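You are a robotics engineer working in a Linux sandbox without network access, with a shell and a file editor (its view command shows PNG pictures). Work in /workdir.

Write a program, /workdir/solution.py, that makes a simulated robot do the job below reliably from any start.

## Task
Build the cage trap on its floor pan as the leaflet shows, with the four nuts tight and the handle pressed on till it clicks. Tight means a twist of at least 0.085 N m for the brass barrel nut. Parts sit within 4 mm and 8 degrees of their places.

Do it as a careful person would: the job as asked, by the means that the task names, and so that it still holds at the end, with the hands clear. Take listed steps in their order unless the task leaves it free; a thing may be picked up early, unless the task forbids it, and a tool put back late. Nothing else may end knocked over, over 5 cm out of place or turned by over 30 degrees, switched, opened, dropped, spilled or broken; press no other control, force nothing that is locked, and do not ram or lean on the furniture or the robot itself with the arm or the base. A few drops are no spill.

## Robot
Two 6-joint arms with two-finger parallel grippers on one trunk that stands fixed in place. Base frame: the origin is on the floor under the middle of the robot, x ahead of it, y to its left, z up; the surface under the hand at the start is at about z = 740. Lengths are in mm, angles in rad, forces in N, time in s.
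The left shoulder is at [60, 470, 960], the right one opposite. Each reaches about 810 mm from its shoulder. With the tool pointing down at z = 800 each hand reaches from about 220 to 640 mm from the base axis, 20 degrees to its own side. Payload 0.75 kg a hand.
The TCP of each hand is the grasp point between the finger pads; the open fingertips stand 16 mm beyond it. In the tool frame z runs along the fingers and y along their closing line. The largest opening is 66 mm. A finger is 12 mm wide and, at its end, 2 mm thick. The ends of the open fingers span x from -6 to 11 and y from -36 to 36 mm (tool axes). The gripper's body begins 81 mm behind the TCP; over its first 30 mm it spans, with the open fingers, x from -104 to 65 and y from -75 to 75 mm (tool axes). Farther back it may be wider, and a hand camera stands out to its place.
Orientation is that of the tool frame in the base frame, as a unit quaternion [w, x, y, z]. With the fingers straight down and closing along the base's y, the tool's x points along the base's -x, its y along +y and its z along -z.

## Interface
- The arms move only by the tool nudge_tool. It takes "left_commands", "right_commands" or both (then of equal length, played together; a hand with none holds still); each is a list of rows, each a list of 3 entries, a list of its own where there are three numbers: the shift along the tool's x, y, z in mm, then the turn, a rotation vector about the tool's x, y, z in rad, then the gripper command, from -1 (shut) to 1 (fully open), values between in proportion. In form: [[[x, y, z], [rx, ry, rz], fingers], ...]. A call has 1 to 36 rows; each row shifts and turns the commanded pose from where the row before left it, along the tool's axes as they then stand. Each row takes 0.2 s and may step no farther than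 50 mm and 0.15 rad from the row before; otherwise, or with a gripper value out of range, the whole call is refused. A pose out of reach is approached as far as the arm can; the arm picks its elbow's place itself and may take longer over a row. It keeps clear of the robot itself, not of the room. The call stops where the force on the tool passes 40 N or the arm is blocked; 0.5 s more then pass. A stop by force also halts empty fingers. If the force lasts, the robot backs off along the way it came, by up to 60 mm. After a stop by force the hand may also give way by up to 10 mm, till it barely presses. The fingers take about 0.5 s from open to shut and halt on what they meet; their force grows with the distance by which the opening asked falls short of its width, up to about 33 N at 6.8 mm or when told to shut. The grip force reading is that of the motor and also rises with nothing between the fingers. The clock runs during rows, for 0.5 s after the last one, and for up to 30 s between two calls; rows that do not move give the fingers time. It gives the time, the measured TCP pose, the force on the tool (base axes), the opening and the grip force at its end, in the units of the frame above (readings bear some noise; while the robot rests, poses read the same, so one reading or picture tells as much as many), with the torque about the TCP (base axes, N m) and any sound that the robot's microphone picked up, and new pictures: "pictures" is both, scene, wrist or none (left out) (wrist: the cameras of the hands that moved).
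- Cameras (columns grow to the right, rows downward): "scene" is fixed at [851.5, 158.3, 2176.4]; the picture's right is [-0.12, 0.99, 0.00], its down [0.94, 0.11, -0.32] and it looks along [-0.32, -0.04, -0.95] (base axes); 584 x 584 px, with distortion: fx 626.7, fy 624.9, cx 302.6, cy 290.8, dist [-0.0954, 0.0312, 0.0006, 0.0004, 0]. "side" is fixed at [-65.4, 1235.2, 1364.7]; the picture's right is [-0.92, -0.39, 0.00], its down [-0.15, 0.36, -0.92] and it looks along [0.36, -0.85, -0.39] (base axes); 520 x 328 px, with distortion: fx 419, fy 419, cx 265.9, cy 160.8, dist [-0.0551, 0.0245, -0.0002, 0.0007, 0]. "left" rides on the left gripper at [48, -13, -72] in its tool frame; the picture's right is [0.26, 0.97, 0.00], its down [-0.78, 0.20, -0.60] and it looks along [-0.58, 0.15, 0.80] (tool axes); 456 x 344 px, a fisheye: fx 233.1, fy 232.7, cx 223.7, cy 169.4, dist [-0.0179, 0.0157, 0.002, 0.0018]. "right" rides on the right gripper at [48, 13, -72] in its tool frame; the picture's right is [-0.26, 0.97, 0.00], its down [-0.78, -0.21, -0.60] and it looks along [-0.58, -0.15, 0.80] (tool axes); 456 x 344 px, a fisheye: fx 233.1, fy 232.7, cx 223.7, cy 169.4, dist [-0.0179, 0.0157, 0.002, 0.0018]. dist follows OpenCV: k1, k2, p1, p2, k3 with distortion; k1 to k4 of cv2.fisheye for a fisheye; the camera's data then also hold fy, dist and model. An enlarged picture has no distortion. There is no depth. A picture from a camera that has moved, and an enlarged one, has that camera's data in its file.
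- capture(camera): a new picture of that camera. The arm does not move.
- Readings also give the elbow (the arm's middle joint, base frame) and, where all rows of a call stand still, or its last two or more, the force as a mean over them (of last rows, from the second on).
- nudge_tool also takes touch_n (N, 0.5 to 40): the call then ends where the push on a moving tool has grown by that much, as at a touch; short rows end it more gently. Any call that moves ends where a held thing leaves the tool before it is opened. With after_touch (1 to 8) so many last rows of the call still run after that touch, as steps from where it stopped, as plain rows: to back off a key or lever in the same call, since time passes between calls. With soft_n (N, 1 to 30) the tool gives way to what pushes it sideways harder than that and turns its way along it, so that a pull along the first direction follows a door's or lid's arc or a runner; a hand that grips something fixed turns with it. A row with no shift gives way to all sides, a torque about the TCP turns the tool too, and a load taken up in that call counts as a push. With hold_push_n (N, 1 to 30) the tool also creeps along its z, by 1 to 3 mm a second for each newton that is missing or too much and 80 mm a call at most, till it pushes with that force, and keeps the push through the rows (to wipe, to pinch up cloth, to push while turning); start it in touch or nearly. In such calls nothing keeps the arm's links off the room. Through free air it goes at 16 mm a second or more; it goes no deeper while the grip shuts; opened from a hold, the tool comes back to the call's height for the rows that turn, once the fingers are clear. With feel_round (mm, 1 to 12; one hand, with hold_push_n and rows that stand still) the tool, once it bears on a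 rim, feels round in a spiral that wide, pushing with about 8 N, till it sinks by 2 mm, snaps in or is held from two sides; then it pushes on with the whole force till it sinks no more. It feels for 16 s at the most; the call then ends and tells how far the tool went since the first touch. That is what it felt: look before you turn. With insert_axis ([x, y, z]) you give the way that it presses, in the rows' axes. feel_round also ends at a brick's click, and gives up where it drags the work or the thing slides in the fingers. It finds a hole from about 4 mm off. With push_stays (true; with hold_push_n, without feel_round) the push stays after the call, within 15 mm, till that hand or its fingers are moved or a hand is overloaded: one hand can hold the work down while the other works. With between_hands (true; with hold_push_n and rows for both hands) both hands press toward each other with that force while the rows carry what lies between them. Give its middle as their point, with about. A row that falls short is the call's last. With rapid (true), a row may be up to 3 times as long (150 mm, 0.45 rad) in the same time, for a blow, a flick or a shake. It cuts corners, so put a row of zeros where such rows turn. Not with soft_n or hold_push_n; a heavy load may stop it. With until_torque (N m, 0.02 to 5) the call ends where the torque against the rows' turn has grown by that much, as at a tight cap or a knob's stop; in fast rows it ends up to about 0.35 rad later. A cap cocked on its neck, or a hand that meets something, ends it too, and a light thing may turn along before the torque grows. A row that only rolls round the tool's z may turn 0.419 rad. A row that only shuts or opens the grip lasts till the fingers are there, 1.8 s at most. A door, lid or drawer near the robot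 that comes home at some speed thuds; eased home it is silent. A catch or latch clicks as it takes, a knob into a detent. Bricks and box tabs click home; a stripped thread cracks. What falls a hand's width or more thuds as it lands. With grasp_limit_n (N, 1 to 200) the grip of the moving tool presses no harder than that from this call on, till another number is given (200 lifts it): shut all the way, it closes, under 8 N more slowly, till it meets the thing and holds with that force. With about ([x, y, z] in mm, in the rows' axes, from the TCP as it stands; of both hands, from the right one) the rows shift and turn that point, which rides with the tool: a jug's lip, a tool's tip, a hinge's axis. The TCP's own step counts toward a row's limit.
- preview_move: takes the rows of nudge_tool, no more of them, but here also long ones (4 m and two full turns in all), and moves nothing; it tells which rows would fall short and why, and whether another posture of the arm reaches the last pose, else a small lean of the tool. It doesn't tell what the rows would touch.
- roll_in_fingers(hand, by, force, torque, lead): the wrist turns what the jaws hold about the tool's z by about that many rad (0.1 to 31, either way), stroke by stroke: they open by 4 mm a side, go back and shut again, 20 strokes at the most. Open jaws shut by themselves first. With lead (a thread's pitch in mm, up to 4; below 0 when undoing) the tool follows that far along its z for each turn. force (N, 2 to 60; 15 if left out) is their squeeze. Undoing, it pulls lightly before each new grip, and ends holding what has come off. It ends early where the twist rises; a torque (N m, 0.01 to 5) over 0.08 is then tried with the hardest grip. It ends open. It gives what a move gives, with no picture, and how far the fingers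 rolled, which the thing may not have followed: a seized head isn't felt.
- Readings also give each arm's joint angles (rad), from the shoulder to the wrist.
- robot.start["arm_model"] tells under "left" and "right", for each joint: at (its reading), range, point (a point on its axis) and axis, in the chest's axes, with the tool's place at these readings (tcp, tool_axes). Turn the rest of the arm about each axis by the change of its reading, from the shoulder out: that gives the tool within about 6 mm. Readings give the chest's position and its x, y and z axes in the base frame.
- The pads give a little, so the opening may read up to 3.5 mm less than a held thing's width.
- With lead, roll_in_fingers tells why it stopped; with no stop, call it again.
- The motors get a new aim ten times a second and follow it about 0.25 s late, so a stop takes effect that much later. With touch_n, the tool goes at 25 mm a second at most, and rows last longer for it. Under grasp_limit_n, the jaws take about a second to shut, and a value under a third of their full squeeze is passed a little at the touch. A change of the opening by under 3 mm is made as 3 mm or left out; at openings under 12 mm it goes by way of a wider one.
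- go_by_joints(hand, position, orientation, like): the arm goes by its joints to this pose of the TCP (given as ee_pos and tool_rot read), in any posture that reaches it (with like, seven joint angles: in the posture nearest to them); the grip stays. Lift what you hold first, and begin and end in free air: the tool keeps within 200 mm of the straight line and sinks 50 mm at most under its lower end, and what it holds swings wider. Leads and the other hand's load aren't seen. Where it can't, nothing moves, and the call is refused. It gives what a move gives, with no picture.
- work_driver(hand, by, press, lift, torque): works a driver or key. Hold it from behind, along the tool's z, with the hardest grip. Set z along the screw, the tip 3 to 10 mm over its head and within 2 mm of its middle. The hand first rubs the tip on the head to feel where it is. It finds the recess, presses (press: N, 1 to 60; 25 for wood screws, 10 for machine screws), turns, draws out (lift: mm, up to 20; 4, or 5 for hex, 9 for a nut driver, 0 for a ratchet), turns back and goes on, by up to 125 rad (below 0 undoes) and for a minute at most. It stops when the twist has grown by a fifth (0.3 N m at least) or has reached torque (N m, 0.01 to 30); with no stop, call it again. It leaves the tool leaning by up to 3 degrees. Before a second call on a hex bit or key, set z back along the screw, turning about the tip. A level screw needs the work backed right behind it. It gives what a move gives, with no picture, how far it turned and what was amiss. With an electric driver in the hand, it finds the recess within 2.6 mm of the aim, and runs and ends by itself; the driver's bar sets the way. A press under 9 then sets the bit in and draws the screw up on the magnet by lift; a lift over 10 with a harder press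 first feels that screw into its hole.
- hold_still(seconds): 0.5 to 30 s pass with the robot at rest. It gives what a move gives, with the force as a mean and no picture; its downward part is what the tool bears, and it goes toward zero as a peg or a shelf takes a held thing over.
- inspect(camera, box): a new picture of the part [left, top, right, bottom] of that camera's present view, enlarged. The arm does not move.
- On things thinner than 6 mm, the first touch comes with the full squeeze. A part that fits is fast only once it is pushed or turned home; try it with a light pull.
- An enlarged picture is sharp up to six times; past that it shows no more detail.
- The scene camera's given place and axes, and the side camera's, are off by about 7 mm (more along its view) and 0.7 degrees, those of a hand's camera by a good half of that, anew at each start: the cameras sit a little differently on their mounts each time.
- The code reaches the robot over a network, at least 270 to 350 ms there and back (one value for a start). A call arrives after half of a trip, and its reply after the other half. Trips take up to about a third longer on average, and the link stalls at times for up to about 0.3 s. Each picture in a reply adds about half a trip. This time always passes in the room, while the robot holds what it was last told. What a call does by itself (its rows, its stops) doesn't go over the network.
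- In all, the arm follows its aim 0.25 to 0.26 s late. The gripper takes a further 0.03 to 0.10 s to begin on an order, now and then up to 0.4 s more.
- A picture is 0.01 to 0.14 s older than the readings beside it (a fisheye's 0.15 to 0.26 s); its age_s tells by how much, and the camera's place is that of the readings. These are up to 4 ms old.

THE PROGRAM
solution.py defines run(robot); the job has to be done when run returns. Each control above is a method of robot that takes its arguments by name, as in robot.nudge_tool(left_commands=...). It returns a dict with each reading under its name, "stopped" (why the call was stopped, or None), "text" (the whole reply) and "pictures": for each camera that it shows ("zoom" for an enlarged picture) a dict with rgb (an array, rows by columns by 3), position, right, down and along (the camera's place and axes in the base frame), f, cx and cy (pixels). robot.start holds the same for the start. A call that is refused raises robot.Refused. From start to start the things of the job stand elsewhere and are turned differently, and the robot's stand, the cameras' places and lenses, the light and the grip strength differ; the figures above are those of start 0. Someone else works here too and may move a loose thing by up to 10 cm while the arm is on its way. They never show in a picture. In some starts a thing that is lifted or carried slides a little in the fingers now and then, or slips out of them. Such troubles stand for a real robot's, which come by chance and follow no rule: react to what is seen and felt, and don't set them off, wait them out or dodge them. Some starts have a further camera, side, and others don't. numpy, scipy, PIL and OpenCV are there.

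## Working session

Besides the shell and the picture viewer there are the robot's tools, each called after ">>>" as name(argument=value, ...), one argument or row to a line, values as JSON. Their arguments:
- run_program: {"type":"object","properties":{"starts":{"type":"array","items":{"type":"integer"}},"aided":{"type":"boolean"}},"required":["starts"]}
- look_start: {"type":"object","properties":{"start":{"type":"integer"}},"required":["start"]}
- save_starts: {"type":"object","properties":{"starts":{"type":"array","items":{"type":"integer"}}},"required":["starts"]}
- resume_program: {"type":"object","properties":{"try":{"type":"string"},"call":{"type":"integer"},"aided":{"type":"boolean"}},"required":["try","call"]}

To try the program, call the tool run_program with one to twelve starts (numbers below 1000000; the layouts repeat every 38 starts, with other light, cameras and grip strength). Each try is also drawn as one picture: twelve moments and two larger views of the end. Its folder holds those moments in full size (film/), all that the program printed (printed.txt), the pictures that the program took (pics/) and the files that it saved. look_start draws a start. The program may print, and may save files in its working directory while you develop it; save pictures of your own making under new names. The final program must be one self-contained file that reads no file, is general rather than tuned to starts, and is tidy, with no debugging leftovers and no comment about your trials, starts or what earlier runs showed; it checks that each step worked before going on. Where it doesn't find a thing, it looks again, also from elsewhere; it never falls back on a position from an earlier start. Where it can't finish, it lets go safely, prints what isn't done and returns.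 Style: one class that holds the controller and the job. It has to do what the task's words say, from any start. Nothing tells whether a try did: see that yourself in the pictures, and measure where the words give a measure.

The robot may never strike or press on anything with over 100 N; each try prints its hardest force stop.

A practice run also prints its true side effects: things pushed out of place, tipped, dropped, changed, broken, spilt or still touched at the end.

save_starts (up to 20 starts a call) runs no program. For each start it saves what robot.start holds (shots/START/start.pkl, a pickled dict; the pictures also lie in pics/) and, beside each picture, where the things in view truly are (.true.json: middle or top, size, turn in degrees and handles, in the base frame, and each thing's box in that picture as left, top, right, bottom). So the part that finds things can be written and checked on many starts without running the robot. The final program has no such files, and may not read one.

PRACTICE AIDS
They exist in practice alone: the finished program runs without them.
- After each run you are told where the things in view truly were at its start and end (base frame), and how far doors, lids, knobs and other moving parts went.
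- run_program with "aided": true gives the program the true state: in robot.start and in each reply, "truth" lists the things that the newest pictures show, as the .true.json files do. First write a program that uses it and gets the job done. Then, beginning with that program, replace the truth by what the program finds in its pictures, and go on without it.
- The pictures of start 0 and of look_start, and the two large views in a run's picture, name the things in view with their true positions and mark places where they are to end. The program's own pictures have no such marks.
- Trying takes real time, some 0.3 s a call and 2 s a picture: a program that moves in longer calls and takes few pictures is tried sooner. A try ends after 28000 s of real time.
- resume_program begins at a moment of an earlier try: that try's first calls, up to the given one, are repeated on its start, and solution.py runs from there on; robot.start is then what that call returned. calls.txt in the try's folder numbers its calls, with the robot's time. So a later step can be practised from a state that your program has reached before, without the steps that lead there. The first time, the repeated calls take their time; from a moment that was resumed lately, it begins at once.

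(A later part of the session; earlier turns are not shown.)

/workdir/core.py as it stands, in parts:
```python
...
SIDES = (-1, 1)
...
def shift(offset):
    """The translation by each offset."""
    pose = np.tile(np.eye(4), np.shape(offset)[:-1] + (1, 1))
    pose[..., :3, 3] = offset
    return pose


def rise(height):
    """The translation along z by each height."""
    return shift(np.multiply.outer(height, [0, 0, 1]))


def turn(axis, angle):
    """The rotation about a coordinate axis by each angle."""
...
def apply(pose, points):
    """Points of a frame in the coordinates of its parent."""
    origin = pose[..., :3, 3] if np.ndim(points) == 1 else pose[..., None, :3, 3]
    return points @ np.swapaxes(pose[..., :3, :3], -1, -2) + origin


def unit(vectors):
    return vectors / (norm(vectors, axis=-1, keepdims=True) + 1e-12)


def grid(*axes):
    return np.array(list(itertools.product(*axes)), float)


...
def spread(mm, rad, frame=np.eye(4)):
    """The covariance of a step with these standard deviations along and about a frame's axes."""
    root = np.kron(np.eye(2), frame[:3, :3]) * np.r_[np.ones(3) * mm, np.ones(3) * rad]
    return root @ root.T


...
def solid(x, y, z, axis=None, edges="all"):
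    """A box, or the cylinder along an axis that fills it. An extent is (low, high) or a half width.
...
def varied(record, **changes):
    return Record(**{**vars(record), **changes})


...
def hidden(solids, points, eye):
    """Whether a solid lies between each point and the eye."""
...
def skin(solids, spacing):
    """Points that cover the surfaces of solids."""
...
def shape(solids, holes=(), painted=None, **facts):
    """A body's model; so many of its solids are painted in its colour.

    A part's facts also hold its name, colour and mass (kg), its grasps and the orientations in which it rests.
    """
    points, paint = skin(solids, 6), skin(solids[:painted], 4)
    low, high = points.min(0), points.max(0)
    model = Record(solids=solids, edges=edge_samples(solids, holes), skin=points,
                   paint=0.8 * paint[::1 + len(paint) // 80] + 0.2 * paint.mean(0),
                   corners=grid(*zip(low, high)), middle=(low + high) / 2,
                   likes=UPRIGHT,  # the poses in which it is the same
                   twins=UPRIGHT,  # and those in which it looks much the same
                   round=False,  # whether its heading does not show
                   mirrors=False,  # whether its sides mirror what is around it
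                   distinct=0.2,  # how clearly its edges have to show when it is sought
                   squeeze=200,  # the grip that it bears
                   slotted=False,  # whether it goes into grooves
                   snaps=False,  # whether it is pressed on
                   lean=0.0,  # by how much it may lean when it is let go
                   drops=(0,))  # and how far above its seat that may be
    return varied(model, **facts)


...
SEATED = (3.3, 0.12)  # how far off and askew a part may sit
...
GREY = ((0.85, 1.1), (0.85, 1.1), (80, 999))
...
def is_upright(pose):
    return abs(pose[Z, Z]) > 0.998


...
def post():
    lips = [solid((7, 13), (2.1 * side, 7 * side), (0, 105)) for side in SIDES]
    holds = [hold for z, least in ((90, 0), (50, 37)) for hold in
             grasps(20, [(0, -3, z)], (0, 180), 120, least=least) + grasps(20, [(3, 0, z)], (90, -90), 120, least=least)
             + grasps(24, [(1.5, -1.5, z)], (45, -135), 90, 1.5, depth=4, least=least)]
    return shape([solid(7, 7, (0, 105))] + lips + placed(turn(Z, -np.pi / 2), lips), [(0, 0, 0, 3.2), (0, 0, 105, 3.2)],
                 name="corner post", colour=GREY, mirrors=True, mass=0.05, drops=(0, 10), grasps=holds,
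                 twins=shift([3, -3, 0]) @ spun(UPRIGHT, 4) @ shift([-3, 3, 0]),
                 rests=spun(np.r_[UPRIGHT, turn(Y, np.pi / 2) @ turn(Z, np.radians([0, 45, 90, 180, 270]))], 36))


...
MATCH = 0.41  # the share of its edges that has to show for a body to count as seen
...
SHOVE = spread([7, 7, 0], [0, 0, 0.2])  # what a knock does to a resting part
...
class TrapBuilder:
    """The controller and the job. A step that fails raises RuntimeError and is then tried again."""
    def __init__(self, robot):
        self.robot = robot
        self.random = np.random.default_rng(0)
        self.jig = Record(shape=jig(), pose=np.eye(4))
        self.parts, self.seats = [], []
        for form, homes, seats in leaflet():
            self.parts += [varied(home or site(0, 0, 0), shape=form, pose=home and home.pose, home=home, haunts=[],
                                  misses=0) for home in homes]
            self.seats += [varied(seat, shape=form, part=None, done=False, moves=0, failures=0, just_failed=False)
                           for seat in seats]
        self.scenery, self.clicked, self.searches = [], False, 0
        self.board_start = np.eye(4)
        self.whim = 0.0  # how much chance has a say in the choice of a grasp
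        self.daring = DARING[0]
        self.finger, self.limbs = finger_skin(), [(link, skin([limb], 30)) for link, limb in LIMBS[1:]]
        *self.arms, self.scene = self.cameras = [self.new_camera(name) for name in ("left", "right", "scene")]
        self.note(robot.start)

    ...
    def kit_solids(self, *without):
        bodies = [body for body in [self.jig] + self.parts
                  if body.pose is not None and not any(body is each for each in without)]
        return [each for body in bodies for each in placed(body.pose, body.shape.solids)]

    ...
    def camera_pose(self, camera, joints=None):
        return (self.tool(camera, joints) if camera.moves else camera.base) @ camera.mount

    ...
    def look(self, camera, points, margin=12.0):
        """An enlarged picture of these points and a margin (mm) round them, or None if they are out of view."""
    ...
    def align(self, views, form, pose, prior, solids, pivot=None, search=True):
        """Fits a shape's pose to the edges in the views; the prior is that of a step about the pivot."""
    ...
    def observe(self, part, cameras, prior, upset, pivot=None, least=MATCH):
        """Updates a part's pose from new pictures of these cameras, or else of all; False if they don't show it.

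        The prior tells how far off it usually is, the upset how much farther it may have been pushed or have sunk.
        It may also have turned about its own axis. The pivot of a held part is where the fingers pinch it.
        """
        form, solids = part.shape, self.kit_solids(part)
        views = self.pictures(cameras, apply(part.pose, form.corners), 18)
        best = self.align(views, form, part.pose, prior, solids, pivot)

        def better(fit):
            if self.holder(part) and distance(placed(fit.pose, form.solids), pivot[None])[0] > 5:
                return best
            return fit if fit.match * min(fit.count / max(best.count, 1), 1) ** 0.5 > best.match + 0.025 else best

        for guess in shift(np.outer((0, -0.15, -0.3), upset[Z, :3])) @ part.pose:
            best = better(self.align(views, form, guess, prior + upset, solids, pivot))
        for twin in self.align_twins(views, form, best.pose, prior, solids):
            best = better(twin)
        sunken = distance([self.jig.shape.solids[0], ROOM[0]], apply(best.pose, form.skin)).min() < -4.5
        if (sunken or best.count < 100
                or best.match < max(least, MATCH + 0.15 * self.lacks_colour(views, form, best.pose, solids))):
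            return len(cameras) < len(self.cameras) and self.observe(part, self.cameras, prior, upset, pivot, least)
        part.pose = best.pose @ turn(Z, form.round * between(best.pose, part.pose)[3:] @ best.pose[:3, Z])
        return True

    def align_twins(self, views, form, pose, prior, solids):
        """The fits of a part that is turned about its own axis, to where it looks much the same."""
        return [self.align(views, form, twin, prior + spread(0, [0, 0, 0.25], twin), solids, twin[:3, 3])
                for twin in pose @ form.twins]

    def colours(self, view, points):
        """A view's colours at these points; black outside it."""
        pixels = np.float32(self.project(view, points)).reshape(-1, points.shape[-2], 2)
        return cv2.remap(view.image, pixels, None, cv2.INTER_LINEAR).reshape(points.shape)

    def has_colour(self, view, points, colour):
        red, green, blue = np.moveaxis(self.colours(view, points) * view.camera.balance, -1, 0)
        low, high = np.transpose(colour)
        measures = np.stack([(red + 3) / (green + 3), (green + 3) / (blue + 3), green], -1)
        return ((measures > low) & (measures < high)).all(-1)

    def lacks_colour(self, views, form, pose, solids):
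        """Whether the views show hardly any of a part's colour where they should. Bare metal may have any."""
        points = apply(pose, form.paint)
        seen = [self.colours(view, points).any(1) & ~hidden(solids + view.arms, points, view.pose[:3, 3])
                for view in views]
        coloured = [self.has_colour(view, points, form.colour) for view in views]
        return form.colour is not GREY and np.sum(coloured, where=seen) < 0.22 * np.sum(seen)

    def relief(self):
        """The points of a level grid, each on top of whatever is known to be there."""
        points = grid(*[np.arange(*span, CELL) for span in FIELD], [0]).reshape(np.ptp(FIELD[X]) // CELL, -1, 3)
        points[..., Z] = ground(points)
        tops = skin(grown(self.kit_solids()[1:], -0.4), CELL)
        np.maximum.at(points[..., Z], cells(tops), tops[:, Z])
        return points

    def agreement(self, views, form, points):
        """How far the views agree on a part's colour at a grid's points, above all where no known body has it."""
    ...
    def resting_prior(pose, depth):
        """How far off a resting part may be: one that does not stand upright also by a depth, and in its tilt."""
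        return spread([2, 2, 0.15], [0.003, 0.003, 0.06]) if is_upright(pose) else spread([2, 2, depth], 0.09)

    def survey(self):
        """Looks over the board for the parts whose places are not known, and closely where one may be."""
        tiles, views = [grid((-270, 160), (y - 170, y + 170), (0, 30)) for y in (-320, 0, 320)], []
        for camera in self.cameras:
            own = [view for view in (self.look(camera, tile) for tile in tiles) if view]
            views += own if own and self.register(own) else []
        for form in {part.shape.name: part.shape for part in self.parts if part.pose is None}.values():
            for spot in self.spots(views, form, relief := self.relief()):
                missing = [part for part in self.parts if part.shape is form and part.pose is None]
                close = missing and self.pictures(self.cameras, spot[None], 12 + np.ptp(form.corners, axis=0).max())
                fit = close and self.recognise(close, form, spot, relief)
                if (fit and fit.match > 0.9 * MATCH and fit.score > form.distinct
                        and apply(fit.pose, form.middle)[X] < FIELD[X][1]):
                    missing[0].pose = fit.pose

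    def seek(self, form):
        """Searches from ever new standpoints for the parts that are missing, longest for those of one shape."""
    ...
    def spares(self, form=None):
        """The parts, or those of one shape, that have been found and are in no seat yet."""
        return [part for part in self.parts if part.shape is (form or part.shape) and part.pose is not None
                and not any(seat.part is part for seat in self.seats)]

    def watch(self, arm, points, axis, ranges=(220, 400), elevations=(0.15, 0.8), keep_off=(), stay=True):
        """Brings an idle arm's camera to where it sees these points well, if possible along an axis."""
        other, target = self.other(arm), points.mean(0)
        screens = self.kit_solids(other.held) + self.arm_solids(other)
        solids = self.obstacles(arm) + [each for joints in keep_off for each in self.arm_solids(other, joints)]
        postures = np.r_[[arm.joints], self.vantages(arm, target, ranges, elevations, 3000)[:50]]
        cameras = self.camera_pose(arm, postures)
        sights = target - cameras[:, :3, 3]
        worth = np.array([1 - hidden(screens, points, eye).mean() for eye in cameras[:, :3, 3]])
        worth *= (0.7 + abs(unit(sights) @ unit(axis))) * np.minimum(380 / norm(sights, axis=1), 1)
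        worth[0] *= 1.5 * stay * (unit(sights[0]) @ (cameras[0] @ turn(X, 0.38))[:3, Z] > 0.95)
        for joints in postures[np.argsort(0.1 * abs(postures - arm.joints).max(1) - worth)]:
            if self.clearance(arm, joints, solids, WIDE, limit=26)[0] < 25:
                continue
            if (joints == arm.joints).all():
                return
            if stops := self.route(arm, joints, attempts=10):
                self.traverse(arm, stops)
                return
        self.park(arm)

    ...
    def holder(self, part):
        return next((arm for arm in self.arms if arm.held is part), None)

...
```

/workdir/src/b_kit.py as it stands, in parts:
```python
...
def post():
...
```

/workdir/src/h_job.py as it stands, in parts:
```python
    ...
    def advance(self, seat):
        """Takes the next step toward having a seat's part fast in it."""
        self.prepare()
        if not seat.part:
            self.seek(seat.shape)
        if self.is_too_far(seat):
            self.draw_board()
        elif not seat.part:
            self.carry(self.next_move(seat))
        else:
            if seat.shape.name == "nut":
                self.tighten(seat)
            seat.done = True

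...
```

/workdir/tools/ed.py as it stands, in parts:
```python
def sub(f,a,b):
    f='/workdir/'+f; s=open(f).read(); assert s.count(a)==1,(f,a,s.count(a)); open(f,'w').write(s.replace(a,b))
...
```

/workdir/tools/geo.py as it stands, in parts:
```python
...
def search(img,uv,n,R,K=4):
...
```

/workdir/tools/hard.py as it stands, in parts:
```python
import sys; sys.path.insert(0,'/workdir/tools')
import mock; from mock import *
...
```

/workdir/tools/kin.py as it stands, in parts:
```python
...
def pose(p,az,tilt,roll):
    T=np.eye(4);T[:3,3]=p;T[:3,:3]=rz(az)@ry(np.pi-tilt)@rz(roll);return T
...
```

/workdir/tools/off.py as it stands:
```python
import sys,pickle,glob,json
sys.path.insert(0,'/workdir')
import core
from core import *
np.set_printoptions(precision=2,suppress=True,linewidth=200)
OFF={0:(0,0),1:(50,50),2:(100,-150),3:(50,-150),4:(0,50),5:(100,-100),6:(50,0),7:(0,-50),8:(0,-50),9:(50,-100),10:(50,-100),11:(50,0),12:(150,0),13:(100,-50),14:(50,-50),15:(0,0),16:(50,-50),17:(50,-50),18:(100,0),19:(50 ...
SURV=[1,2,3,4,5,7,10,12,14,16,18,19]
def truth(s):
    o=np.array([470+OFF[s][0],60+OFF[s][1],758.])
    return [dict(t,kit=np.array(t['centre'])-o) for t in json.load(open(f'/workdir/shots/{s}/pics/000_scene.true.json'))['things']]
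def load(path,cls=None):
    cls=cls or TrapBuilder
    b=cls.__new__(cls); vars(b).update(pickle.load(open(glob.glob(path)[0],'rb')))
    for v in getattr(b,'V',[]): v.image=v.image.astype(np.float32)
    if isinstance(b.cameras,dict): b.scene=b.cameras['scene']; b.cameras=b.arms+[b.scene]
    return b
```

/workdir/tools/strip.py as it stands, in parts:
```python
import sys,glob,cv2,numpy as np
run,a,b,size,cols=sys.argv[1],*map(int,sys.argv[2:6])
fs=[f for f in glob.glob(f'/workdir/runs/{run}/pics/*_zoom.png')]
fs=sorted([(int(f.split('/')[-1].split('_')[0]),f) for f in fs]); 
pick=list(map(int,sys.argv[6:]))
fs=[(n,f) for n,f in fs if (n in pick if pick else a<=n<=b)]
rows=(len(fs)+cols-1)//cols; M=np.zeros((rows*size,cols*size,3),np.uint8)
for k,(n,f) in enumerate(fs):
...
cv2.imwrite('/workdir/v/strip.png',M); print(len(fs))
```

```bash
cd /workdir && cat > tools/ends1.py <<'EOF'
from off import *
b=TrapBuilder.__new__(TrapBuilder); b.random=np.random.default_rng(0); form=post()
E=pickle.load(open('/workdir/v/ends.pkl','rb'))
E=[e for e in E if e['view'].camera!='scene' and e['cos']>0.5][::4]
FLIP=shift([0,0,105])@turn(Z,-np.pi/2)@turn(X,np.pi)
print(abs(np.sort(apply(FLIP,form.skin).round(1),0)-np.sort(form.skin.round(1),0)).max(), len(E))
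LIPS=np.array([[apply(t,grid((8.5,10,11.5),[s*y],[105])) for t in turn(Z,[0,-np.pi/2]) for s in SIDES] for y in (3.2,5.4)])
def stat(v,pose,solids):
    f=b.align([v],form,pose,spread(1,0.02),solids,apply(pose,[0,0,105]))
    P=apply(f.pose,LIPS.reshape(-1,3)); c=b.colours(v,P).reshape(2,4,3,3).mean(2)
    seen=~hidden(solids+v.arms,P+0.5*f.pose[:3,Z],v.pose[:3,3]).reshape(2,4,3).any((0,2))
    return f,norm(c[0]-c[1],axis=1)/(norm(c.sum(0),axis=1)+60),seen
R=[]
for e in E:
    v=varied(e['view'],image=cv2.imdecode(e['view'].image,1).astype(np.float32),maps={})
    f,s,seen=stat(v,e['pose'],e['solids']); R.append((np.sort(s)[-2],np.median(s),e['cos'],e['res'],f.match,seen.sum(),*s))
R=np.array(R); np.set_printoptions(precision=3)
print(np.percentile(R,[0,5,25,50,95],axis=0)[:,:6]); print(R[np.argsort(R[:,1])[:8]])
# flat ends
K={325:[(184,95),(242,107),(235,174),(166,156)],336:[(168,95),(226,106),(222,171),(155,154)],357:[(151,102),(238,122),(229,208),(136,185)],372:[(169,95),(240,108),(230,176),(158,159)]}
for n,px in K.items():
    j=json.load(open(f'/workdir/runs/034_start123/pics/{n}_zoom.json')); im=cv2.imread(f'/workdir/runs/034_start123/pics/{n}_zoom.png')[:,:,::-1]
    px=np.array(px,float)*max(im.shape)/380; A=np.array([[j['f'],0,j['cx']],[0,j['f'],j['cy']],[0,0,1]])
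    _,rs,ts,_=cv2.solvePnPGeneric(np.array([(-7,7,0),(7,7,0),(7,-7,0),(-7,-7,0)],float),px,A,None,flags=cv2.SOLVEPNP_IPPE)
    v=Record(pose=np.eye(4),arms=[],maps={},image=im.astype(np.float32),focal=j['f'],centre=np.array([j['cx'],j['cy']])-.5,size=np.array(im.shape[1::-1]))
    fs=[]
    for r,t in zip(rs,ts):
        T=np.eye(4); T[:3,:3]=cv2.Rodrigues(r)[0]; T[:3,3]=t[:,0]; T=T@rise(-105)
        fs.append(b.align([v],form,T,spread(1.5,0.06),[],apply(T,[0,0,105])))
    f,s,seen=stat(v,max(fs,key=lambda f:f.match).pose,[solid(1,1,(-9,-8))]); print(n,round(f.match,2),s)
EOF
cd tools && time OMP_NUM_THREADS=1 timeout 300 python3 ends1.py; grep -n "watch(" ../src/*.py | cut -c1-150; sed -n 232,252p ../src/b_kit.py
```

```text
0.0 153
[[0.046 0.036 0.502 2.45  0.486 1.   ]
 [0.104 0.087 0.57  3.345 0.544 3.   ]
 [0.184 0.164 0.788 5.001 0.603 4.   ]
 [0.239 0.215 0.936 6.645 0.637 4.   ]
 [0.368 0.344 0.994 9.159 0.722 4.   ]]
[[0.046 0.036 0.876 5.062 0.671 4.    0.206 0.046 0.009 0.026]
 [0.048 0.046 0.656 3.864 0.607 4.    0.041 0.048 0.448 0.044]
 [0.053 0.053 0.918 5.789 0.604 4.    0.053 0.038 0.115 0.053]
 [0.059 0.058 0.784 5.549 0.628 4.    0.056 0.461 0.059 0.027]
 [0.114 0.062 0.735 5.016 0.502 1.    0.01  0.114 0.23  0.   ]
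 [0.076 0.067 0.908 5.715 0.588 4.    0.076 0.233 0.056 0.058]
 [0.08  0.071 0.713 4.855 0.687 4.    0.061 0.417 0.043 0.08 ]
 [0.097 0.081 0.525 2.769 0.674 4.    0.308 0.052 0.065 0.097]]
325 0.69 [0.002 0.004 0.003 0.001]
336 0.39 [0.007 0.002 0.001 0.001]
357 0.67 [0.001 0.007 0.001 0.003]
372 0.73 [0.007 0.005 0.002 0.001]
../src/f_find.py:185:                    self.watch(arm, grid((-200, 120), arm.side * np.array([0, 400]), [20]), self.random.normal(size=3),
../src/f_find.py:209:    def watch(self, arm, points, axis, ranges=(220, 400), elevations=(0.15, 0.8), keep_off=(), stay=True):
../src/h_job.py:126:        self.watch(self.other(arm), apply(part.pose, part.shape.paint), self.tool(arm)[:3, Y], keep_off=postures[:3:2])
../src/h_job.py:258:        self.watch(self.other(arm), apply(rise(12) @ part.pose, part.shape.corners), np.zeros(3),
../src/h_job.py:332:            self.watch(arm, SPIKES, np.zeros(3), (300, 400), (0.8, 1.3), stay=False)
MISS_MEMORY = np.repeat([0.82, 0.97, 0.99], 6)  # the share of each that lasts from row to row
WIDE = 66.0
BACK, HOVER = 50.0, 15.0  # how far a hand stands off before a grip, and a part above its entry
LEAN = 0.22  # the most that a hand may lean away from a grasp so as to reach it
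PLAYS = {20: 0.0, 12: 0.4, 7: 2.0}  # how much wider than a part the jaws may come to it, and how awkward that is
DARING = (0, 1.5, 3)  # how much of the room round the fingers a grasp may do without, if need be
MATCH = 0.41  # the share of its edges that has to show for a body to count as seen
SIGHTINGS = 9  # how many views of the jig calibrate an arm
JITTER = spread(0.12, 0.0006)  # what the readings leave open of a camera's pose
SHOVE = spread([7, 7, 0], [0, 0, 0.2])  # what a knock does to a resting part


def chain(joints):
    """The frame after each joint, from the shoulder; the last one is the tool's."""
    frames = [np.eye(4)]
    for k, (axis, offset) in enumerate(LINKS):
        frames.append(frames[-1] @ shift(offset) @ turn(axis, joints[..., k]))
    return np.stack(frames[1:], -3)


def hinges(frames):
real	0m20.024s
user	0m19.309s
sys	0m0.346s
```

```bash
cd /workdir && sed -n 50,72p src/g_plan.py; sed -n 118,201p src/g_plan.py; cut -c1-200 tools/mock.py | head -90
```

```text
            solids = self.arm_solids(still.arm, self.solve(still.arm, place.pose @ still.hold.pose), still.hold.width)
            if not self.fits(moving.arm, form, place, moving.hold, 20, grown(solids, 4)):
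                return False
        return True

    def stopovers(self, part, count=160):
        """Random free places where a part can change its grasp: on the board, or in the air between the arms."""
        draw, form, solids = self.random.uniform, part.shape, self.kit_solids(part)[1:]
        headings, middle = turn(Z, draw(0, 2 * np.pi, count)), (self.arms[0].base + self.arms[1].base)[:3, 3] / 2
        tilts = turn(Y, draw(-2, 2, count) * (np.arange(count) % 2)) @ turn(Z, draw(0, 2 * np.pi, count))
        points = middle + draw((250, -130, -80), (420, 130, 100), (count, 3))
        flying = shift(points) @ headings @ tilts @ shift(-form.middle)
        standing = shift(draw((-175, -400, 0), (-20, 210, 0), (count, 3))) @ headings
        kinds = [(flying, True, 0, 40)] + [(standing, False, 0, 14)] * (not form.slotted)
        if side := np.round(part.pose[Z, X]) * (not form.slotted):
            lying = standing @ rise(2 - (side * form.corners[:, X]).min()) @ turn(Y, -side * np.pi / 2)
            kinds.append((lying, False, 2, 20))
        return [Record(pose=pose, entry=0, aloft=aloft, drop=drop, seat=None,
                       cost=least / gap + drop + aloft * distance([HANDY], apply(pose, form.middle[None]), 300)[0] / 60)
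                for poses, aloft, drop, least in kinds for pose in poses
                if (gap := distance(solids, apply(pose, form.skin[::1 + len(form.skin) // 400]), 50.0).min()) > least]

    def improvise(self, arm, part, solids, holds):
            starts = np.full((2, len(holds), 1), np.inf)
            starts[int(holder is self.arms[1]), -1] = 0
        else:
            starts = self.efforts(form, [part], list(map(approach, holds)), LEAN)[:, 0, :, None] + list(PLAYS.values())
        starts += self.whim * self.random.random((2, len(holds), 1))
        ends = self.efforts(form, goals, holds, form.lean).transpose(0, 2, 1)

        def has_room(a, hold, place, play):
            key = (a, play, hold.width, *(place.pose @ hold.pose).round(2).flat)
            if key not in room:
                room[key] = self.fits(self.arms[a], form, place, hold, play, solids)
            return room[key]

        @functools.cache
        def can_start(a, g, p):
            return holder or has_room(a, approach(holds[g]), part, list(PLAYS)[p])

        def can_end(a, g, k):
            cannot_press = form.snaps and goals[k].seat and norm(apply(holds[g].pose, PINCH)[:2]) > 12
            return not cannot_press and has_room(a, holds[g], goals[k], 10)

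        def grips(costs, works, count):
            """The easiest grip that works, or so many of them, above all those that suit the way the part lies."""
            found, tools = {}, part.pose @ np.array([hold.pose for hold in holds])[:, None]
            luck = self.random.exponential(1.5, (2, len(holds), 1))
            luck += 8 * abs(tools[..., Z, Y]) + tools[..., Z, Z].clip(-0.6)
            for a, g, k in ranked(costs + (count > 1) * luck):
                if len(found) < count and (a, g) not in found and works(a, g, k):
                    found[a, g] = Record(arm=self.arms[a], hold=holds[g], cost=costs[a, g, k])
            return list(found.values())

        first = grips(starts, can_start, 1)
        if makeshifts is None and not (first and first[0].cost < 6):
            kinds = [list(kind) for _, kind in itertools.groupby(form.grasps, lambda hold: hold.width)]
            return self.plan(part, goals, detour, [hold for arm in self.arms for kind in kinds
                                                   for hold in self.improvise(arm, part, solids, kind)])
        last = first and grips(ends, can_end, 1)
        if not last:
            return None
        direct = next((Record(part=part, arm=self.arms[a], hold=holds[g], place=goals[k],
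                              cost=starts[a, g, p] + ends[a, g, k])
                       for a, g, p, k in ranked(starts[..., None] + ends[:, :, None])
                       if can_start(a, g, p) and can_end(a, g, k)), None)
        cost = first[0].cost + last[0].cost + detour
        if direct and direct.cost < cost:
            return direct
        seconds = grips(ends, can_end, 70)
        if form.slotted and not (holder or part.entry):  # for a fallen panel, any firm grasp is a step forward
            seconds += [Record(arm=arm, hold=hold, cost=6) for arm in self.arms for hold in holds[::3] if not hold.cost]
        move = self.plan_stopover(part, grips(starts, can_start, 70), seconds, solids)
        return varied(move, cost=cost) if move else direct

    def plan_stopover(self, part, firsts, seconds, solids):
        """The move to the best place where one of the first grips can change to one of the second, or None."""
        form, places, legs, hands, sides = part.shape, self.stopovers(part), [], [], []
        for grips in (firsts, seconds):
            holds = [grip.hold for grip in grips]
            sides.append(np.array([int(grip.arm is self.arms[1]) for grip in grips]))
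            legs.append(self.efforts(form, places, holds, 0, 0.15)[sides[-1], :, np.arange(len(grips))].T
                        + [2 * grip.cost for grip in grips])
            hands.append(apply(np.array([hold.pose for hold in holds]), PINCH - grid([0], [0], (0, 40, 110))))
        gaps = (norm(hands[0][:, None] - hands[1], axis=-1) / (22, 55, 150)).min(-1)
        costs = legs[0][:, :, None] + legs[1][:, None]
        apart = (gaps > 1) & (sides[0][:, None] != sides[1])
        costs[[place.aloft for place in places]] += np.where(apart, 4 / (1 + gaps), np.inf)
        costs += self.random.exponential(1, costs.shape)

        @functools.cache
        def has_room(v, leg, k):
            grip = (firsts, seconds)[leg][k]
            return self.fits(grip.arm, form, places[v], grip.hold, 16, solids)

        passes = ((places[v], firsts[g], seconds[h]) for v, g, h in ranked(costs)[:20000]
                  if has_room(v, 0, g) and has_room(v, 1, h))
        for place, first, second in itertools.islice(passes, 1500):
            if not place.aloft or self.can_pass(form, place, first, second):
                return Record(part=part, arm=first.arm, hold=first.hold, place=place, next_hold=second.hold)
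        return None

    def plan_aside(self, part):
        """The next move that brings a part to a handy place: back into its rack, or onto the board before the pan."""
        places = [place for place in self.stopovers(part, 400)
                  if not (place.aloft or place.drop) and place.pose[X, 3] < -125 and place.pose[Y, 3] < 50][:40]
        return self.plan(part, places + [varied(part.home, seat=None)] if part.home else places, 10)
"""Kinematic mock: planner, routing and reach on given layouts (no physics, no pictures)."""
from emu import *
import time,traceback,os
VERB=os.environ.get('V')
class Robot:
    class Refused(Exception): pass
    def __init__(s):
        s.q={'left':np.array([.8,-.25,1.85,0,1.5,0]),'right':np.array([-.8,-.25,1.85,0,1.5,0])}; s.cmd={k:chain(v)[-1] for k,v in s.q.items()}; s.open={'left':66,'right':66}; s.t=0; s.n=0; s.width=0; 
        s.start=s.reply(); s.start['pictures']={k:dict(position=[0,0,0],right=[1,0,0],down=[0,1,0],along=[0,0,1]) for k in('scene','left','right')}
    def reply(s):
        r=dict(stopped=None,heard='snap',t=s.t)
        for k,q in s.q.items():
            sd=1 if k=='left' else -1; T=shift([60,470*sd,960])@chain(q)[-1]
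            r[k+'_ee_pos']=T[:3,3]; r[k+'_tool_rot']=np.roll(Rotation.from_matrix(T[:3,:3]).as_quat(),1); r[k+'_joint angles']=np.insert(q*[-sd,1,1,-sd,1,-sd],2,0); r[k+'_opening']=s.open[k]
            r[k+'_ft_force']=r[k+'_wrist_torque']=[0,0,0]; r[k+'_finger_force']=30
        return r
    def nudge_tool(s,left_commands=None,right_commands=None,rapid=False,**kw):
        for k,rows in(('left',left_commands),('right',right_commands)):
            for d,w,g in rows or []:
                assert norm(d)<=50*(1+2*rapid) and norm(w)<=.15*(1+2*rapid) and abs(g)<=1 and len(rows)<=36,(d,w,g)
                s.cmd[k]=s.cmd[k]@motion(np.r_[d,w]); c=unchain(s.cmd[k]); tq=gravity_torque(c,0.02); c=c+SAG*tq; f=STICTION+STICTION_GAIN*abs(tq)
                assert abs(c-s.q[k]).max()<1.0,(c,s.q[k])
                s.q[k]=np.clip(s.q[k],c-f,c+f); o=max((g+1)*33,s.width-1) if g>-1 or s.open[k]>s.width else s.open[k]
                if g==-1 and 'grasp_limit_n' not in kw: o=s.open[k]
                s.t+=.2+.4*(o!=s.open[k] and not any(d)); s.open[k]=o
        s.t+=.85; s.n+=1; return s.reply()
class B(TrapBuilder):
    def observe(self,part,cams,*a): self.robot.pics+=len(cams); self.robot.t+=.5*len(cams); return True
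    def shut(self,arm,width,*sq): self.robot.width=width; super().shut(arm,width,*sq)
    def prepare(self): pass
    def survey(self): raise RuntimeError('survey')
    def track_jig(self,*a): pass
    def draw_board(self): self.trace+=' DRAW'; super().draw_board(); self.trace+='%.0f'%self.board_start[0,3]
    def synchronise(self,arm,q): pass
    def next_move(self,seat):
        if seat is not getattr(self,'cur',None):
            self.trace+=', ' if getattr(self,'cur',None) and self.cur.shape is seat.shape else ' |'+seat.shape.name.split()[-1][:4]; self.cur=seat
        t=time.process_time(); m=super().next_move(seat); self.tplan+=time.process_time()-t; part=m.part
        self.trace+=f" {m.arm.name[0].upper()}{'' if m.place.seat else 'air%d/%d'%tuple(apply(m.place.pose,part.shape.middle)[::2]) if m.place.aloft else 'down'}{m.place.drop or ''}{'~%.2f/%.1f'%(norm
        if VERB: print('   plan',part.shape.name,m.arm.name,'cost %.1f'%m.cost,'cpu %.1f'%(time.process_time()-t),'pinch',apply(m.hold.pose,PINCH),'z',(part.pose@m.hold.pose)[:3,2],'->',m.place.pose[:
        return m
    def route(self,*a,**k):
        t=time.process_time(); r=super().route(*a,**k); self.troute+=time.process_time()-t; return r
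    tplan=troute=0
    def tighten(self,seat):
        part=seat.part; part.pose=rise(NUT_SEAT+8-apply(part.pose,part.shape.middle)[2])@part.pose; super().tighten(seat)
    flip=True
    def wring(self,*a): super().wring(*a); return True
    def best_stroke(self,seat):
        r=super().best_stroke(seat)
        if not r or sys._getframe(1).f_code.co_name!="tighten": return r
        self.trace+=f" ({r[0].name[0]}{np.ptp(r[2]):.1f}/{np.degrees(np.arccos(-r[1].pose[2,2])):.0f})"; return r
    def recover(self):
        e=f' ERR[{sys.exc_info()[1]}]'.replace('there is no way to bring the ','no way ').replace(' to its place','')
        if 'no way' in e and not self.trace.rstrip('+').endswith(e) and os.environ.get('WHY'): why(self,next(s for s in self.seats if not s.done))
        self.trace+='+' if self.trace.rstrip('+').endswith(e) else e
        if VERB: traceback.print_exc()
        if os.environ.get('DUMP'):
            tb=sys.exc_info()[2]
            while tb.tb_next: tb=tb.tb_next
            pickle.dump((self,{k:v for k,v in tb.tb_frame.f_locals.items() if isinstance(v,(np.ndarray,Record,float,int))}),open(os.environ['DUMP'],'wb')); sys.exit()
        super().recover()
def room(b,arm,form,place,hold,play,solids):
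    solids=solids+placed(place.pose,form.solids)
    q=b.solve(arm,b.stations(place.pose@hold.pose,b.lift(place),hold.steep)); pts,g=b.hand_points(arm,hold.width+play); out=[]
    for i,qq in enumerate(q):
        P=apply(b.tool(arm,qq),pts); d=distance(solids,P)-g; k=d.argmin(); out.append((round(float(d[k]),1),i,pts[k],P[k]))
    return round(float(min(b.clearance(arm,q,solids,hold.width+play,limit=1).min(),100*b.leeway(q).min())),1),min(out,key=lambda o:o[0]),round(float(b.leeway(q).min()),2)
def why(b,seat):
    form=seat.shape; part=b.spares(form)[0]; solids=b.kit_solids(part)+b.scenery
    print('WHY',form.name,part.pose[:3,3],'z',part.pose[:3,2],'y',part.pose[:3,1])
    for pl,lean in((part,LEAN),(b.goals(seat)[len(form.drops)-1],form.lean)):
        e=b.efforts(form,[pl],form.grasps,lean); rs=[(room(b,b.arms[a],form,pl,form.grasps[g],7,solids),int(a),(pl.pose@form.grasps[g].pose)[:3,2],apply(form.grasps[g].pose,PINCH)) for a,_,g in ranked
        print('   reachable',len(rs),'min shortfall',[shortfall(inv(a.base)@pl.pose@np.array([g.pose for g in form.grasps])).min().round() for a in b.arms])
        for r in sorted(rs,key=lambda r:-r[0][0])[:2]: print('     ',r)
def loose_for(s,b,rng):
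    L=pickle.load(open('/workdir/v/loose2.pkl','rb'))
    if s in (1,2,4,7,10,14,16,19): return L[s]
    if os.path.exists(f'/workdir/v/loose_{s}.pkl'): return pickle.load(open(f'/workdir/v/loose_{s}.pkl','rb'))
    out=[]
    if s<20:
        for t in truth(s):
            for n in('nut','bait cup'):
                if t['name'].endswith(n): out.append((n,shift([*t['kit'][:2],float(ground(t['kit']))])))
    return out
def trial(s,off=None):
    rng=np.random.default_rng(s); r=Robot(); b=B(r); dx,dy=off or OFF.get(s) or OFF[s%20]; to_kit=shift([-470.-dx,-60-dy,-758]); b.scenery=ROOM+placed(to_kit,STAND); b.trace=''
    st=load('/workdir/runs/014_start1/state/*cal.pkl')
    for a,o in zip(b.arms,st.arms):
        a.base=to_kit@a.nominal_base@motion(rng.normal(0,[6,6,6,.005,.005,.005])); a.zero=rng.normal(0,[.015,.008,.01,.045,.03,.05]); a.mount=o.nominal_mount
```

```bash
cd /workdir && cat > /tmp/e.py <<'EOF'
import sys; sys.path.insert(0,'/workdir/tools')
from ed import *
sub('src/a_head.py','''                   mirrors=False,''','''                   bevelled=False,  # whether only its bevelled lips tell its top from its foot
                   mirrors=False,''')
sub('src/b_kit.py','colour=GREY, mirrors=True, mass=0.05, drops=(0, 10), grasps=holds,','colour=GREY, mirrors=True, bevelled=True, mass=0.05, drops=(0, 10), grasps=holds,')
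sub('src/b_kit.py','''SHOVE = spread([7, 7, 0], [0, 0, 0.2])  # what a knock does to a resting part
''','''SHOVE = spread([7, 7, 0], [0, 0, 0.2])  # what a knock does to a resting part
END_OVER = rise(105) @ turn(Z, -np.pi / 2) @ turn(X, np.pi)  # the turn that brings a post's foot to its top
LIPS = np.array([[apply(groove, grid((8.5, 10, 11.5), [side * across], [105]))  # the bevels, and the flats beside them
                  for groove in turn(Z, [0, -np.pi / 2]) for side in SIDES] for across in (3.2, 5.4)])
SURE = 3  # by how many looks it is settled which way up a part is
''')
sub('src/c_motion.py','misses=0) for home','misses=0, faith=SURE) for home')
sub('src/f_find.py','''@ best.pose[:3, Z])
        return True
''','''@ best.pose[:3, Z])
        self.tell_ends(part)
        return True

    def tell_ends(self, part):
        """Looks at the ends of a post that has fallen, and turns its pose end over end if that is the wrong way up."""
        for arm in self.arms:
            if abs(part.faith) < SURE:
                part.faith += self.bevels(arm, part, part.pose) - self.bevels(arm, part, part.pose @ END_OVER)
        if part.faith < 0:
            part.pose, part.faith = part.pose @ END_OVER, -part.faith

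    def bevels(self, arm, part, pose):
        """What a hand's camera shows at the top of a post in this pose: 1 for bevelled lips, -1 for flat, or 0."""
        rim, eye, solids = apply(pose, part.shape.corners[1::2]), self.camera_pose(arm)[:3, 3], self.kit_solids(part)
        sight = eye - rim.mean(0)
        if norm(sight) > 380 or unit(sight) @ pose[:3, Z] < 0.5 or not (view := self.look(arm, rim)):
            return 0
        fit = self.align([view], part.shape, pose, spread(1, 0.02), solids, rim.mean(0))
        points = apply(fit.pose, LIPS.reshape(-1, 3))
        colours = self.colours(view, points)
        seen = colours.any(1) & ~hidden(solids + view.arms, points + 0.5 * fit.pose[:3, Z], eye)
        bevel, flat = colours.reshape(LIPS.shape).mean(2)[:, seen.reshape(LIPS.shape[:3]).all((0, 2))]
        if fit.match < MATCH or len(flat) < 3:
            return 0
        contrast = np.median(norm(bevel - flat, axis=1) / (norm(bevel + flat, axis=1) + 60))
        return int(contrast > 0.04) - int(contrast < 0.016)

    def examine(self, part):
        """Brings the hands' cameras before the ends of a fallen post, till one of them has told them apart."""
        for arm in self.arms * 3:
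            if not (part.faith or arm.held or self.holder(part)):
                self.watch(arm, apply(part.pose, grid((-5, 11), (-11, 5), (-1, 106))), 20 * part.pose[:3, Z],
                           (200, 340), (0.25, 0.7 + 0.7 * is_upright(part.pose)), stay=False)
                self.observe(part, [arm, self.scene], self.resting_prior(part.pose, 0.3), SHOVE)
''')
sub('src/f_find.py','missing[0].pose = fit.pose','missing[0].pose, missing[0].faith = fit.pose, 0 if form.bevelled else SURE')
sub('src/f_find.py','''self.watch(arm, grid((-200, 120), arm.side * np.array([0, 400]), [20]), self.random.normal(size=3),
                               (380, 520), (0.7, 1.4), stay=False)''','''self.watch(arm, grid((-200, 120), arm.side * np.array([0, 400]), [20]),
                               unit(self.random.normal(size=3)), (380, 520), (0.7, 1.4), stay=False)''')
sub('src/f_find.py','''where it sees these points well, if possible along an axis."""''','''where it sees these points well; the longer the axis, the more along that."""''')
sub('src/f_find.py','abs(unit(sights) @ unit(axis))','abs(unit(sights) @ axis)')
sub('src/h_job.py','''            self.seek(seat.shape)
''','''            self.seek(seat.shape)
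            for part in self.spares(seat.shape):
                self.examine(part)
''')
EOF
python3 /tmp/e.py && python3 tools/build.py && awk 'length>120' core.py; python3 -c "
from core import *
print(post().corners[1::2], LIPS.shape, SEATED)"; python3 tools/strip.py 034_start130 0 0 500 3 275 287 288 400 401 413; grep -n "def loosen" -A32 src/c_motion.py
```

```text
[[ -7. -13. 105.]
 [ -7.   7. 105.]
 [ 13. -13. 105.]
 [ 13.   7. 105.]] (2, 4, 3, 3) (3.3, 0.12)
6
313:    def loosen(self, arm, opening):
314-        """Stops pushing, then opens the fingers."""
315-        commands, arm.held = np.array([self.at_ease(arm)] * 2), None
316-        self.send(arm, commands, [arm.jaws, opening])
317-
318-    def back_off(self, arm):
319-        """Draws the open hand back along its fingers, or upward if there is no room behind it."""
320-        goals = backed(self.tool(arm), BACK, [0, 1, 4])
321-        room = self.clearance(arm, self.solve(arm, goals), self.obstacles(arm), arm.opening, 1)
322-        self.glide(arm, goals[room.clip(max=-2).argmax()], rest=True)
```

View /workdir/v/strip.png

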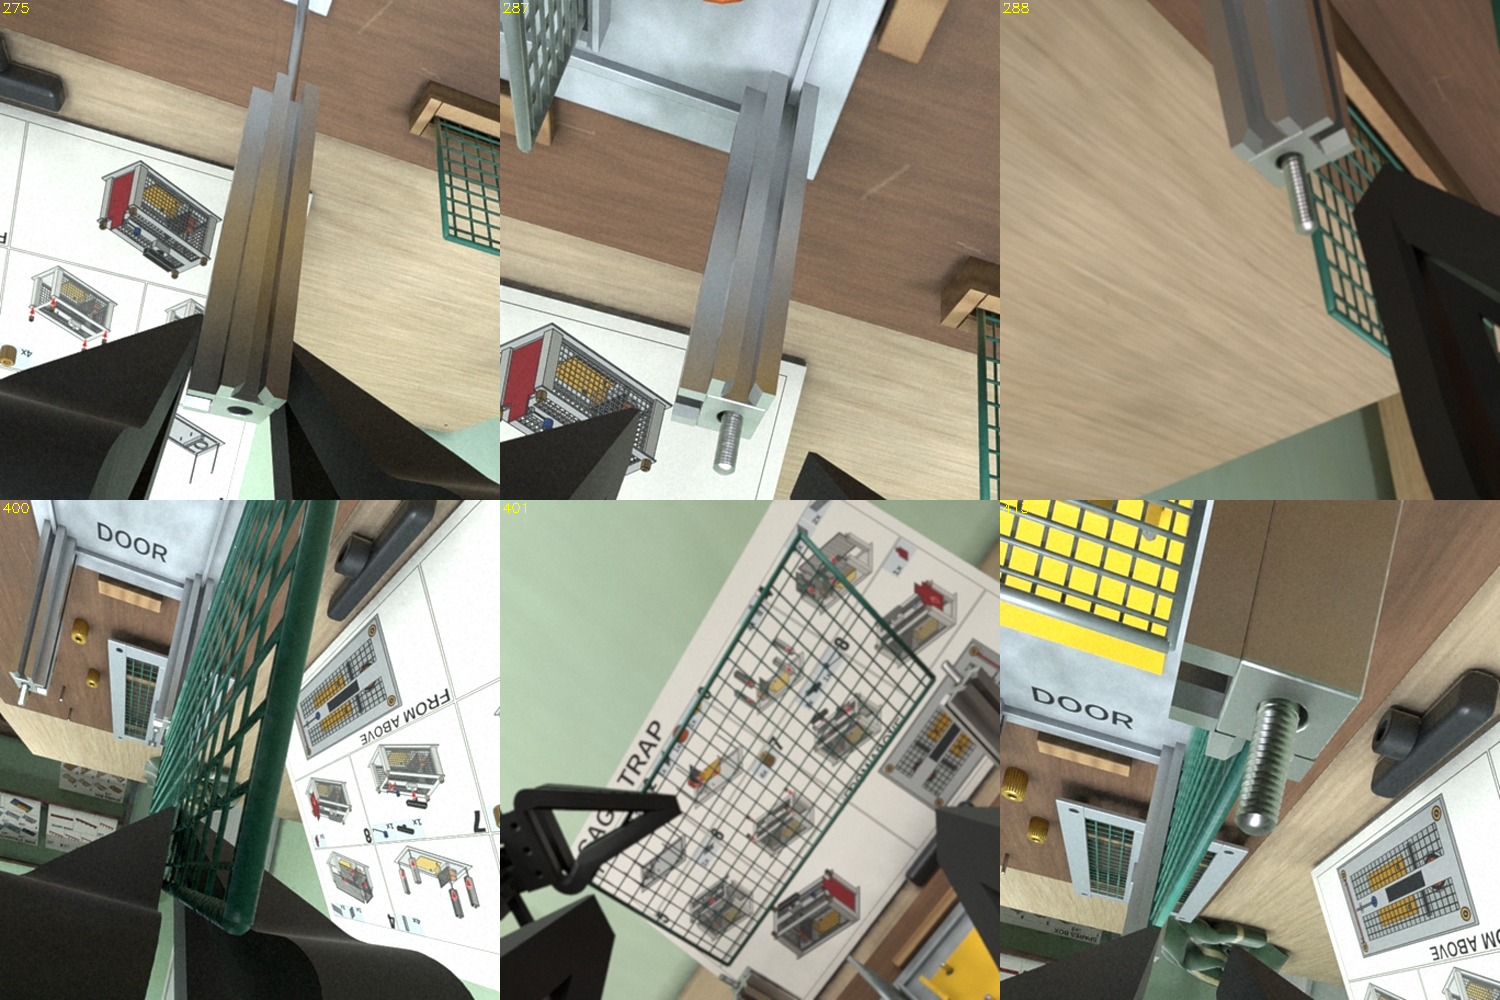

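```bash
cd /workdir && python3 tools/strip.py 034_start130 0 0 390 4 414 422 447 448 455 456 464 466; grep -n "SEATED" src/*.py | cut -c1-160; sed -n 92,110p src/b_kit.py
```

```text
8
src/b_kit.py:16:SEATED = (3.3, 0.12)  # how far off and askew a part may sit
src/h_job.py:157:        if seen and place.seat and not part.shape.snaps and is_near(rest, part.pose, *SEATED):

def approach(hold):
    """A grasp as the hand comes to it: maybe askew till the pads square the part, and with less than the usual room."""
    return hold.approach or hold


def mesh_panel(name, half_length, height, colour, drops):
    frame = [solid(half_length, 1.5, (z, z + 3), X, "sides") for z in (0, height - 3)]
    frame += [solid((half_length * side, (half_length - 3) * side), 1.5, (0, height), Z, "sides") for side in SIDES]
    along = (half_length - 14) * np.sin(np.linspace(-1.4, 1.4, 7 if half_length > 60 else 3))
    return shape(frame + [solid(half_length - 4, 0.6, (4, height - 4), edges="none")], name=name, colour=colour,
                 mass=4e-6 * half_length * height, likes=spun(UPRIGHT, 2), slotted=True, drops=drops, distinct=0.11,
                 grasps=grasps(3, grid(along, [0], [height - 16]), (0, 180), 90)
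                 + grasps(3, grid(along, [0], [height - 8]), (0, 180), 90, 0.8)
                 + grasps(3, grid(along[::2], [0], [10]), (0, 180), 180, 0.8, least=90)
                 + edge_grasps(height, height / 2, 0) * (height < WIDE),
                 rests=spun(turn(X, [0, np.pi / 2]), 24, np.pi))
```

View /workdir/v/strip.png

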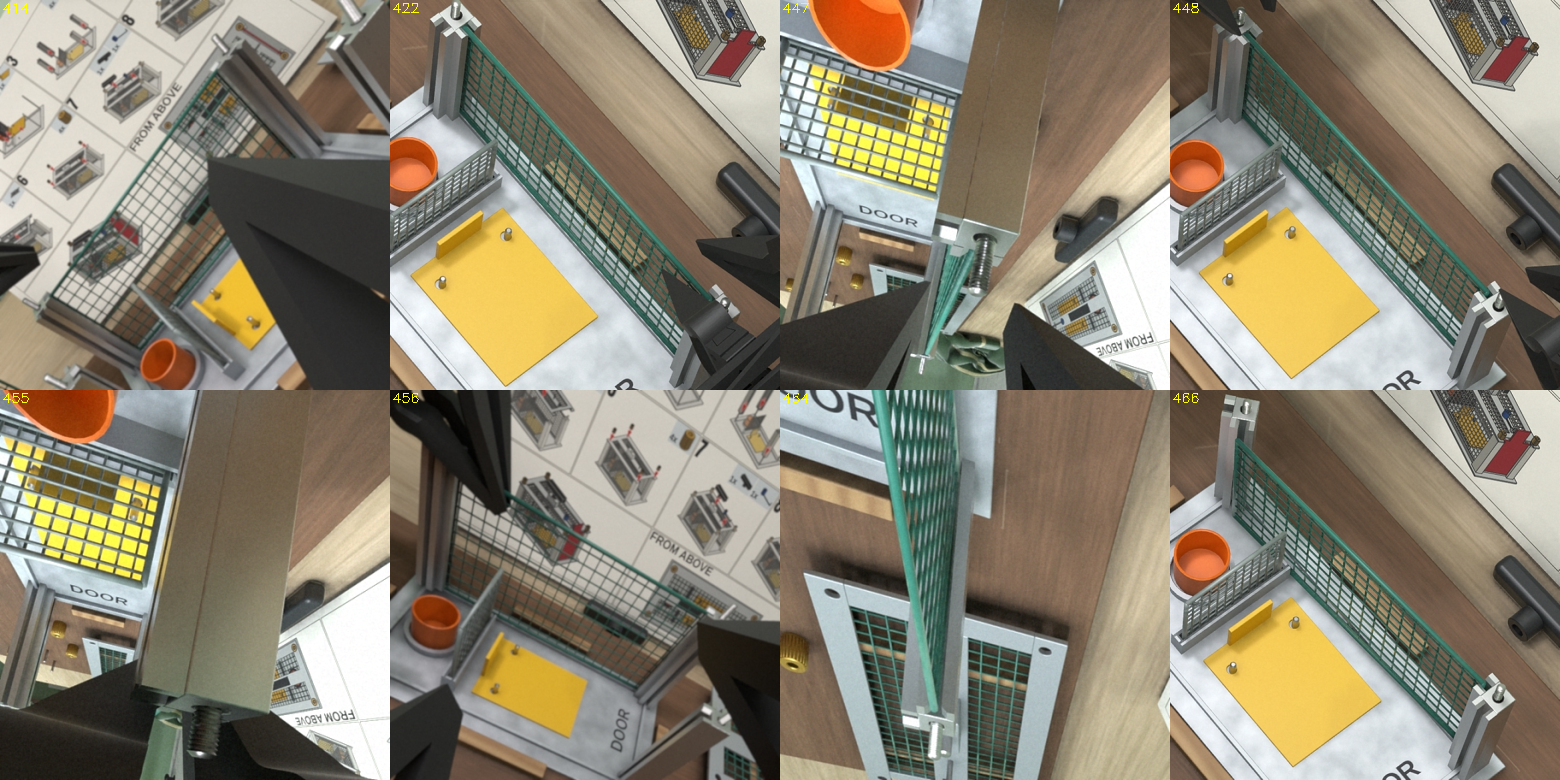

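```bash
cd /workdir; for f in runs/02[0-9]_*/log.txt runs/032_*/log.txt; do grep -B3 "RECOVER.*\(does not sit\|where it was put\)" $f | grep "observe confirm" | sed "s/ t[0-9]* w[0-9]*//; s/observe confirm//; s|^|$(echo $f | cut -d/ -f2) |" | cut -c1-190; done; python3 - <<'EOF'
import re,glob,numpy as np,collections
D=collections.defaultdict(list)
for f in glob.glob('/workdir/runs/02[3-9]_*/log.txt'):
    for l in open(f):
        m=re.search(r'observe (?:confirm|put) (long panel|end panel|shutter|bait guard) True .* step \[(.*?)\] at',l)
        if m: D[m[1]].append(abs(np.array(m[2].split(),float)))
for k,v in D.items(): print(k,len(v),np.percentile(v,[90,100],axis=0).round(1).tolist())
EOF
grep -n "def is_near" -A5 src/a_head.py
```

```text
029_start37 [970]  lever True match 0.34 0.39 0.35 0.45 202 step [ -0.2   1.8  -5.8 199.2  -8.1 -49. ] at [ -0.2 -73.4 113.1] true [ -8. -72. 119.]
bait guard 33 [[1.2, 1.1, 2.1, 14.1, 3.9, 5.6], [3.3, 11.0, 2.7, 167.2, 8.8, 6.9]]
long panel 58 [[1.3, 0.9, 1.0, 4.6, 4.5, 8.3], [1.9, 2.2, 1.8, 8.9, 54.9, 13.7]]
end panel 30 [[1.1, 1.2, 1.3, 6.8, 3.1, 4.7], [2.6, 2.8, 1.8, 35.7, 3.6, 10.8]]
shutter 29 [[1.6, 1.1, 0.8, 5.9, 6.9, 6.0], [2.6, 2.1, 2.9, 48.0, 12.9, 6.9]]
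63:def is_near(pose, other, mm, rad):
64-    return bool((norm(between(pose, other).reshape(2, 3), axis=1) < [mm, rad]).all())
65-
66-
67-def apply(pose, points):
68-    """Points of a frame in the coordinates of its parent."""
```

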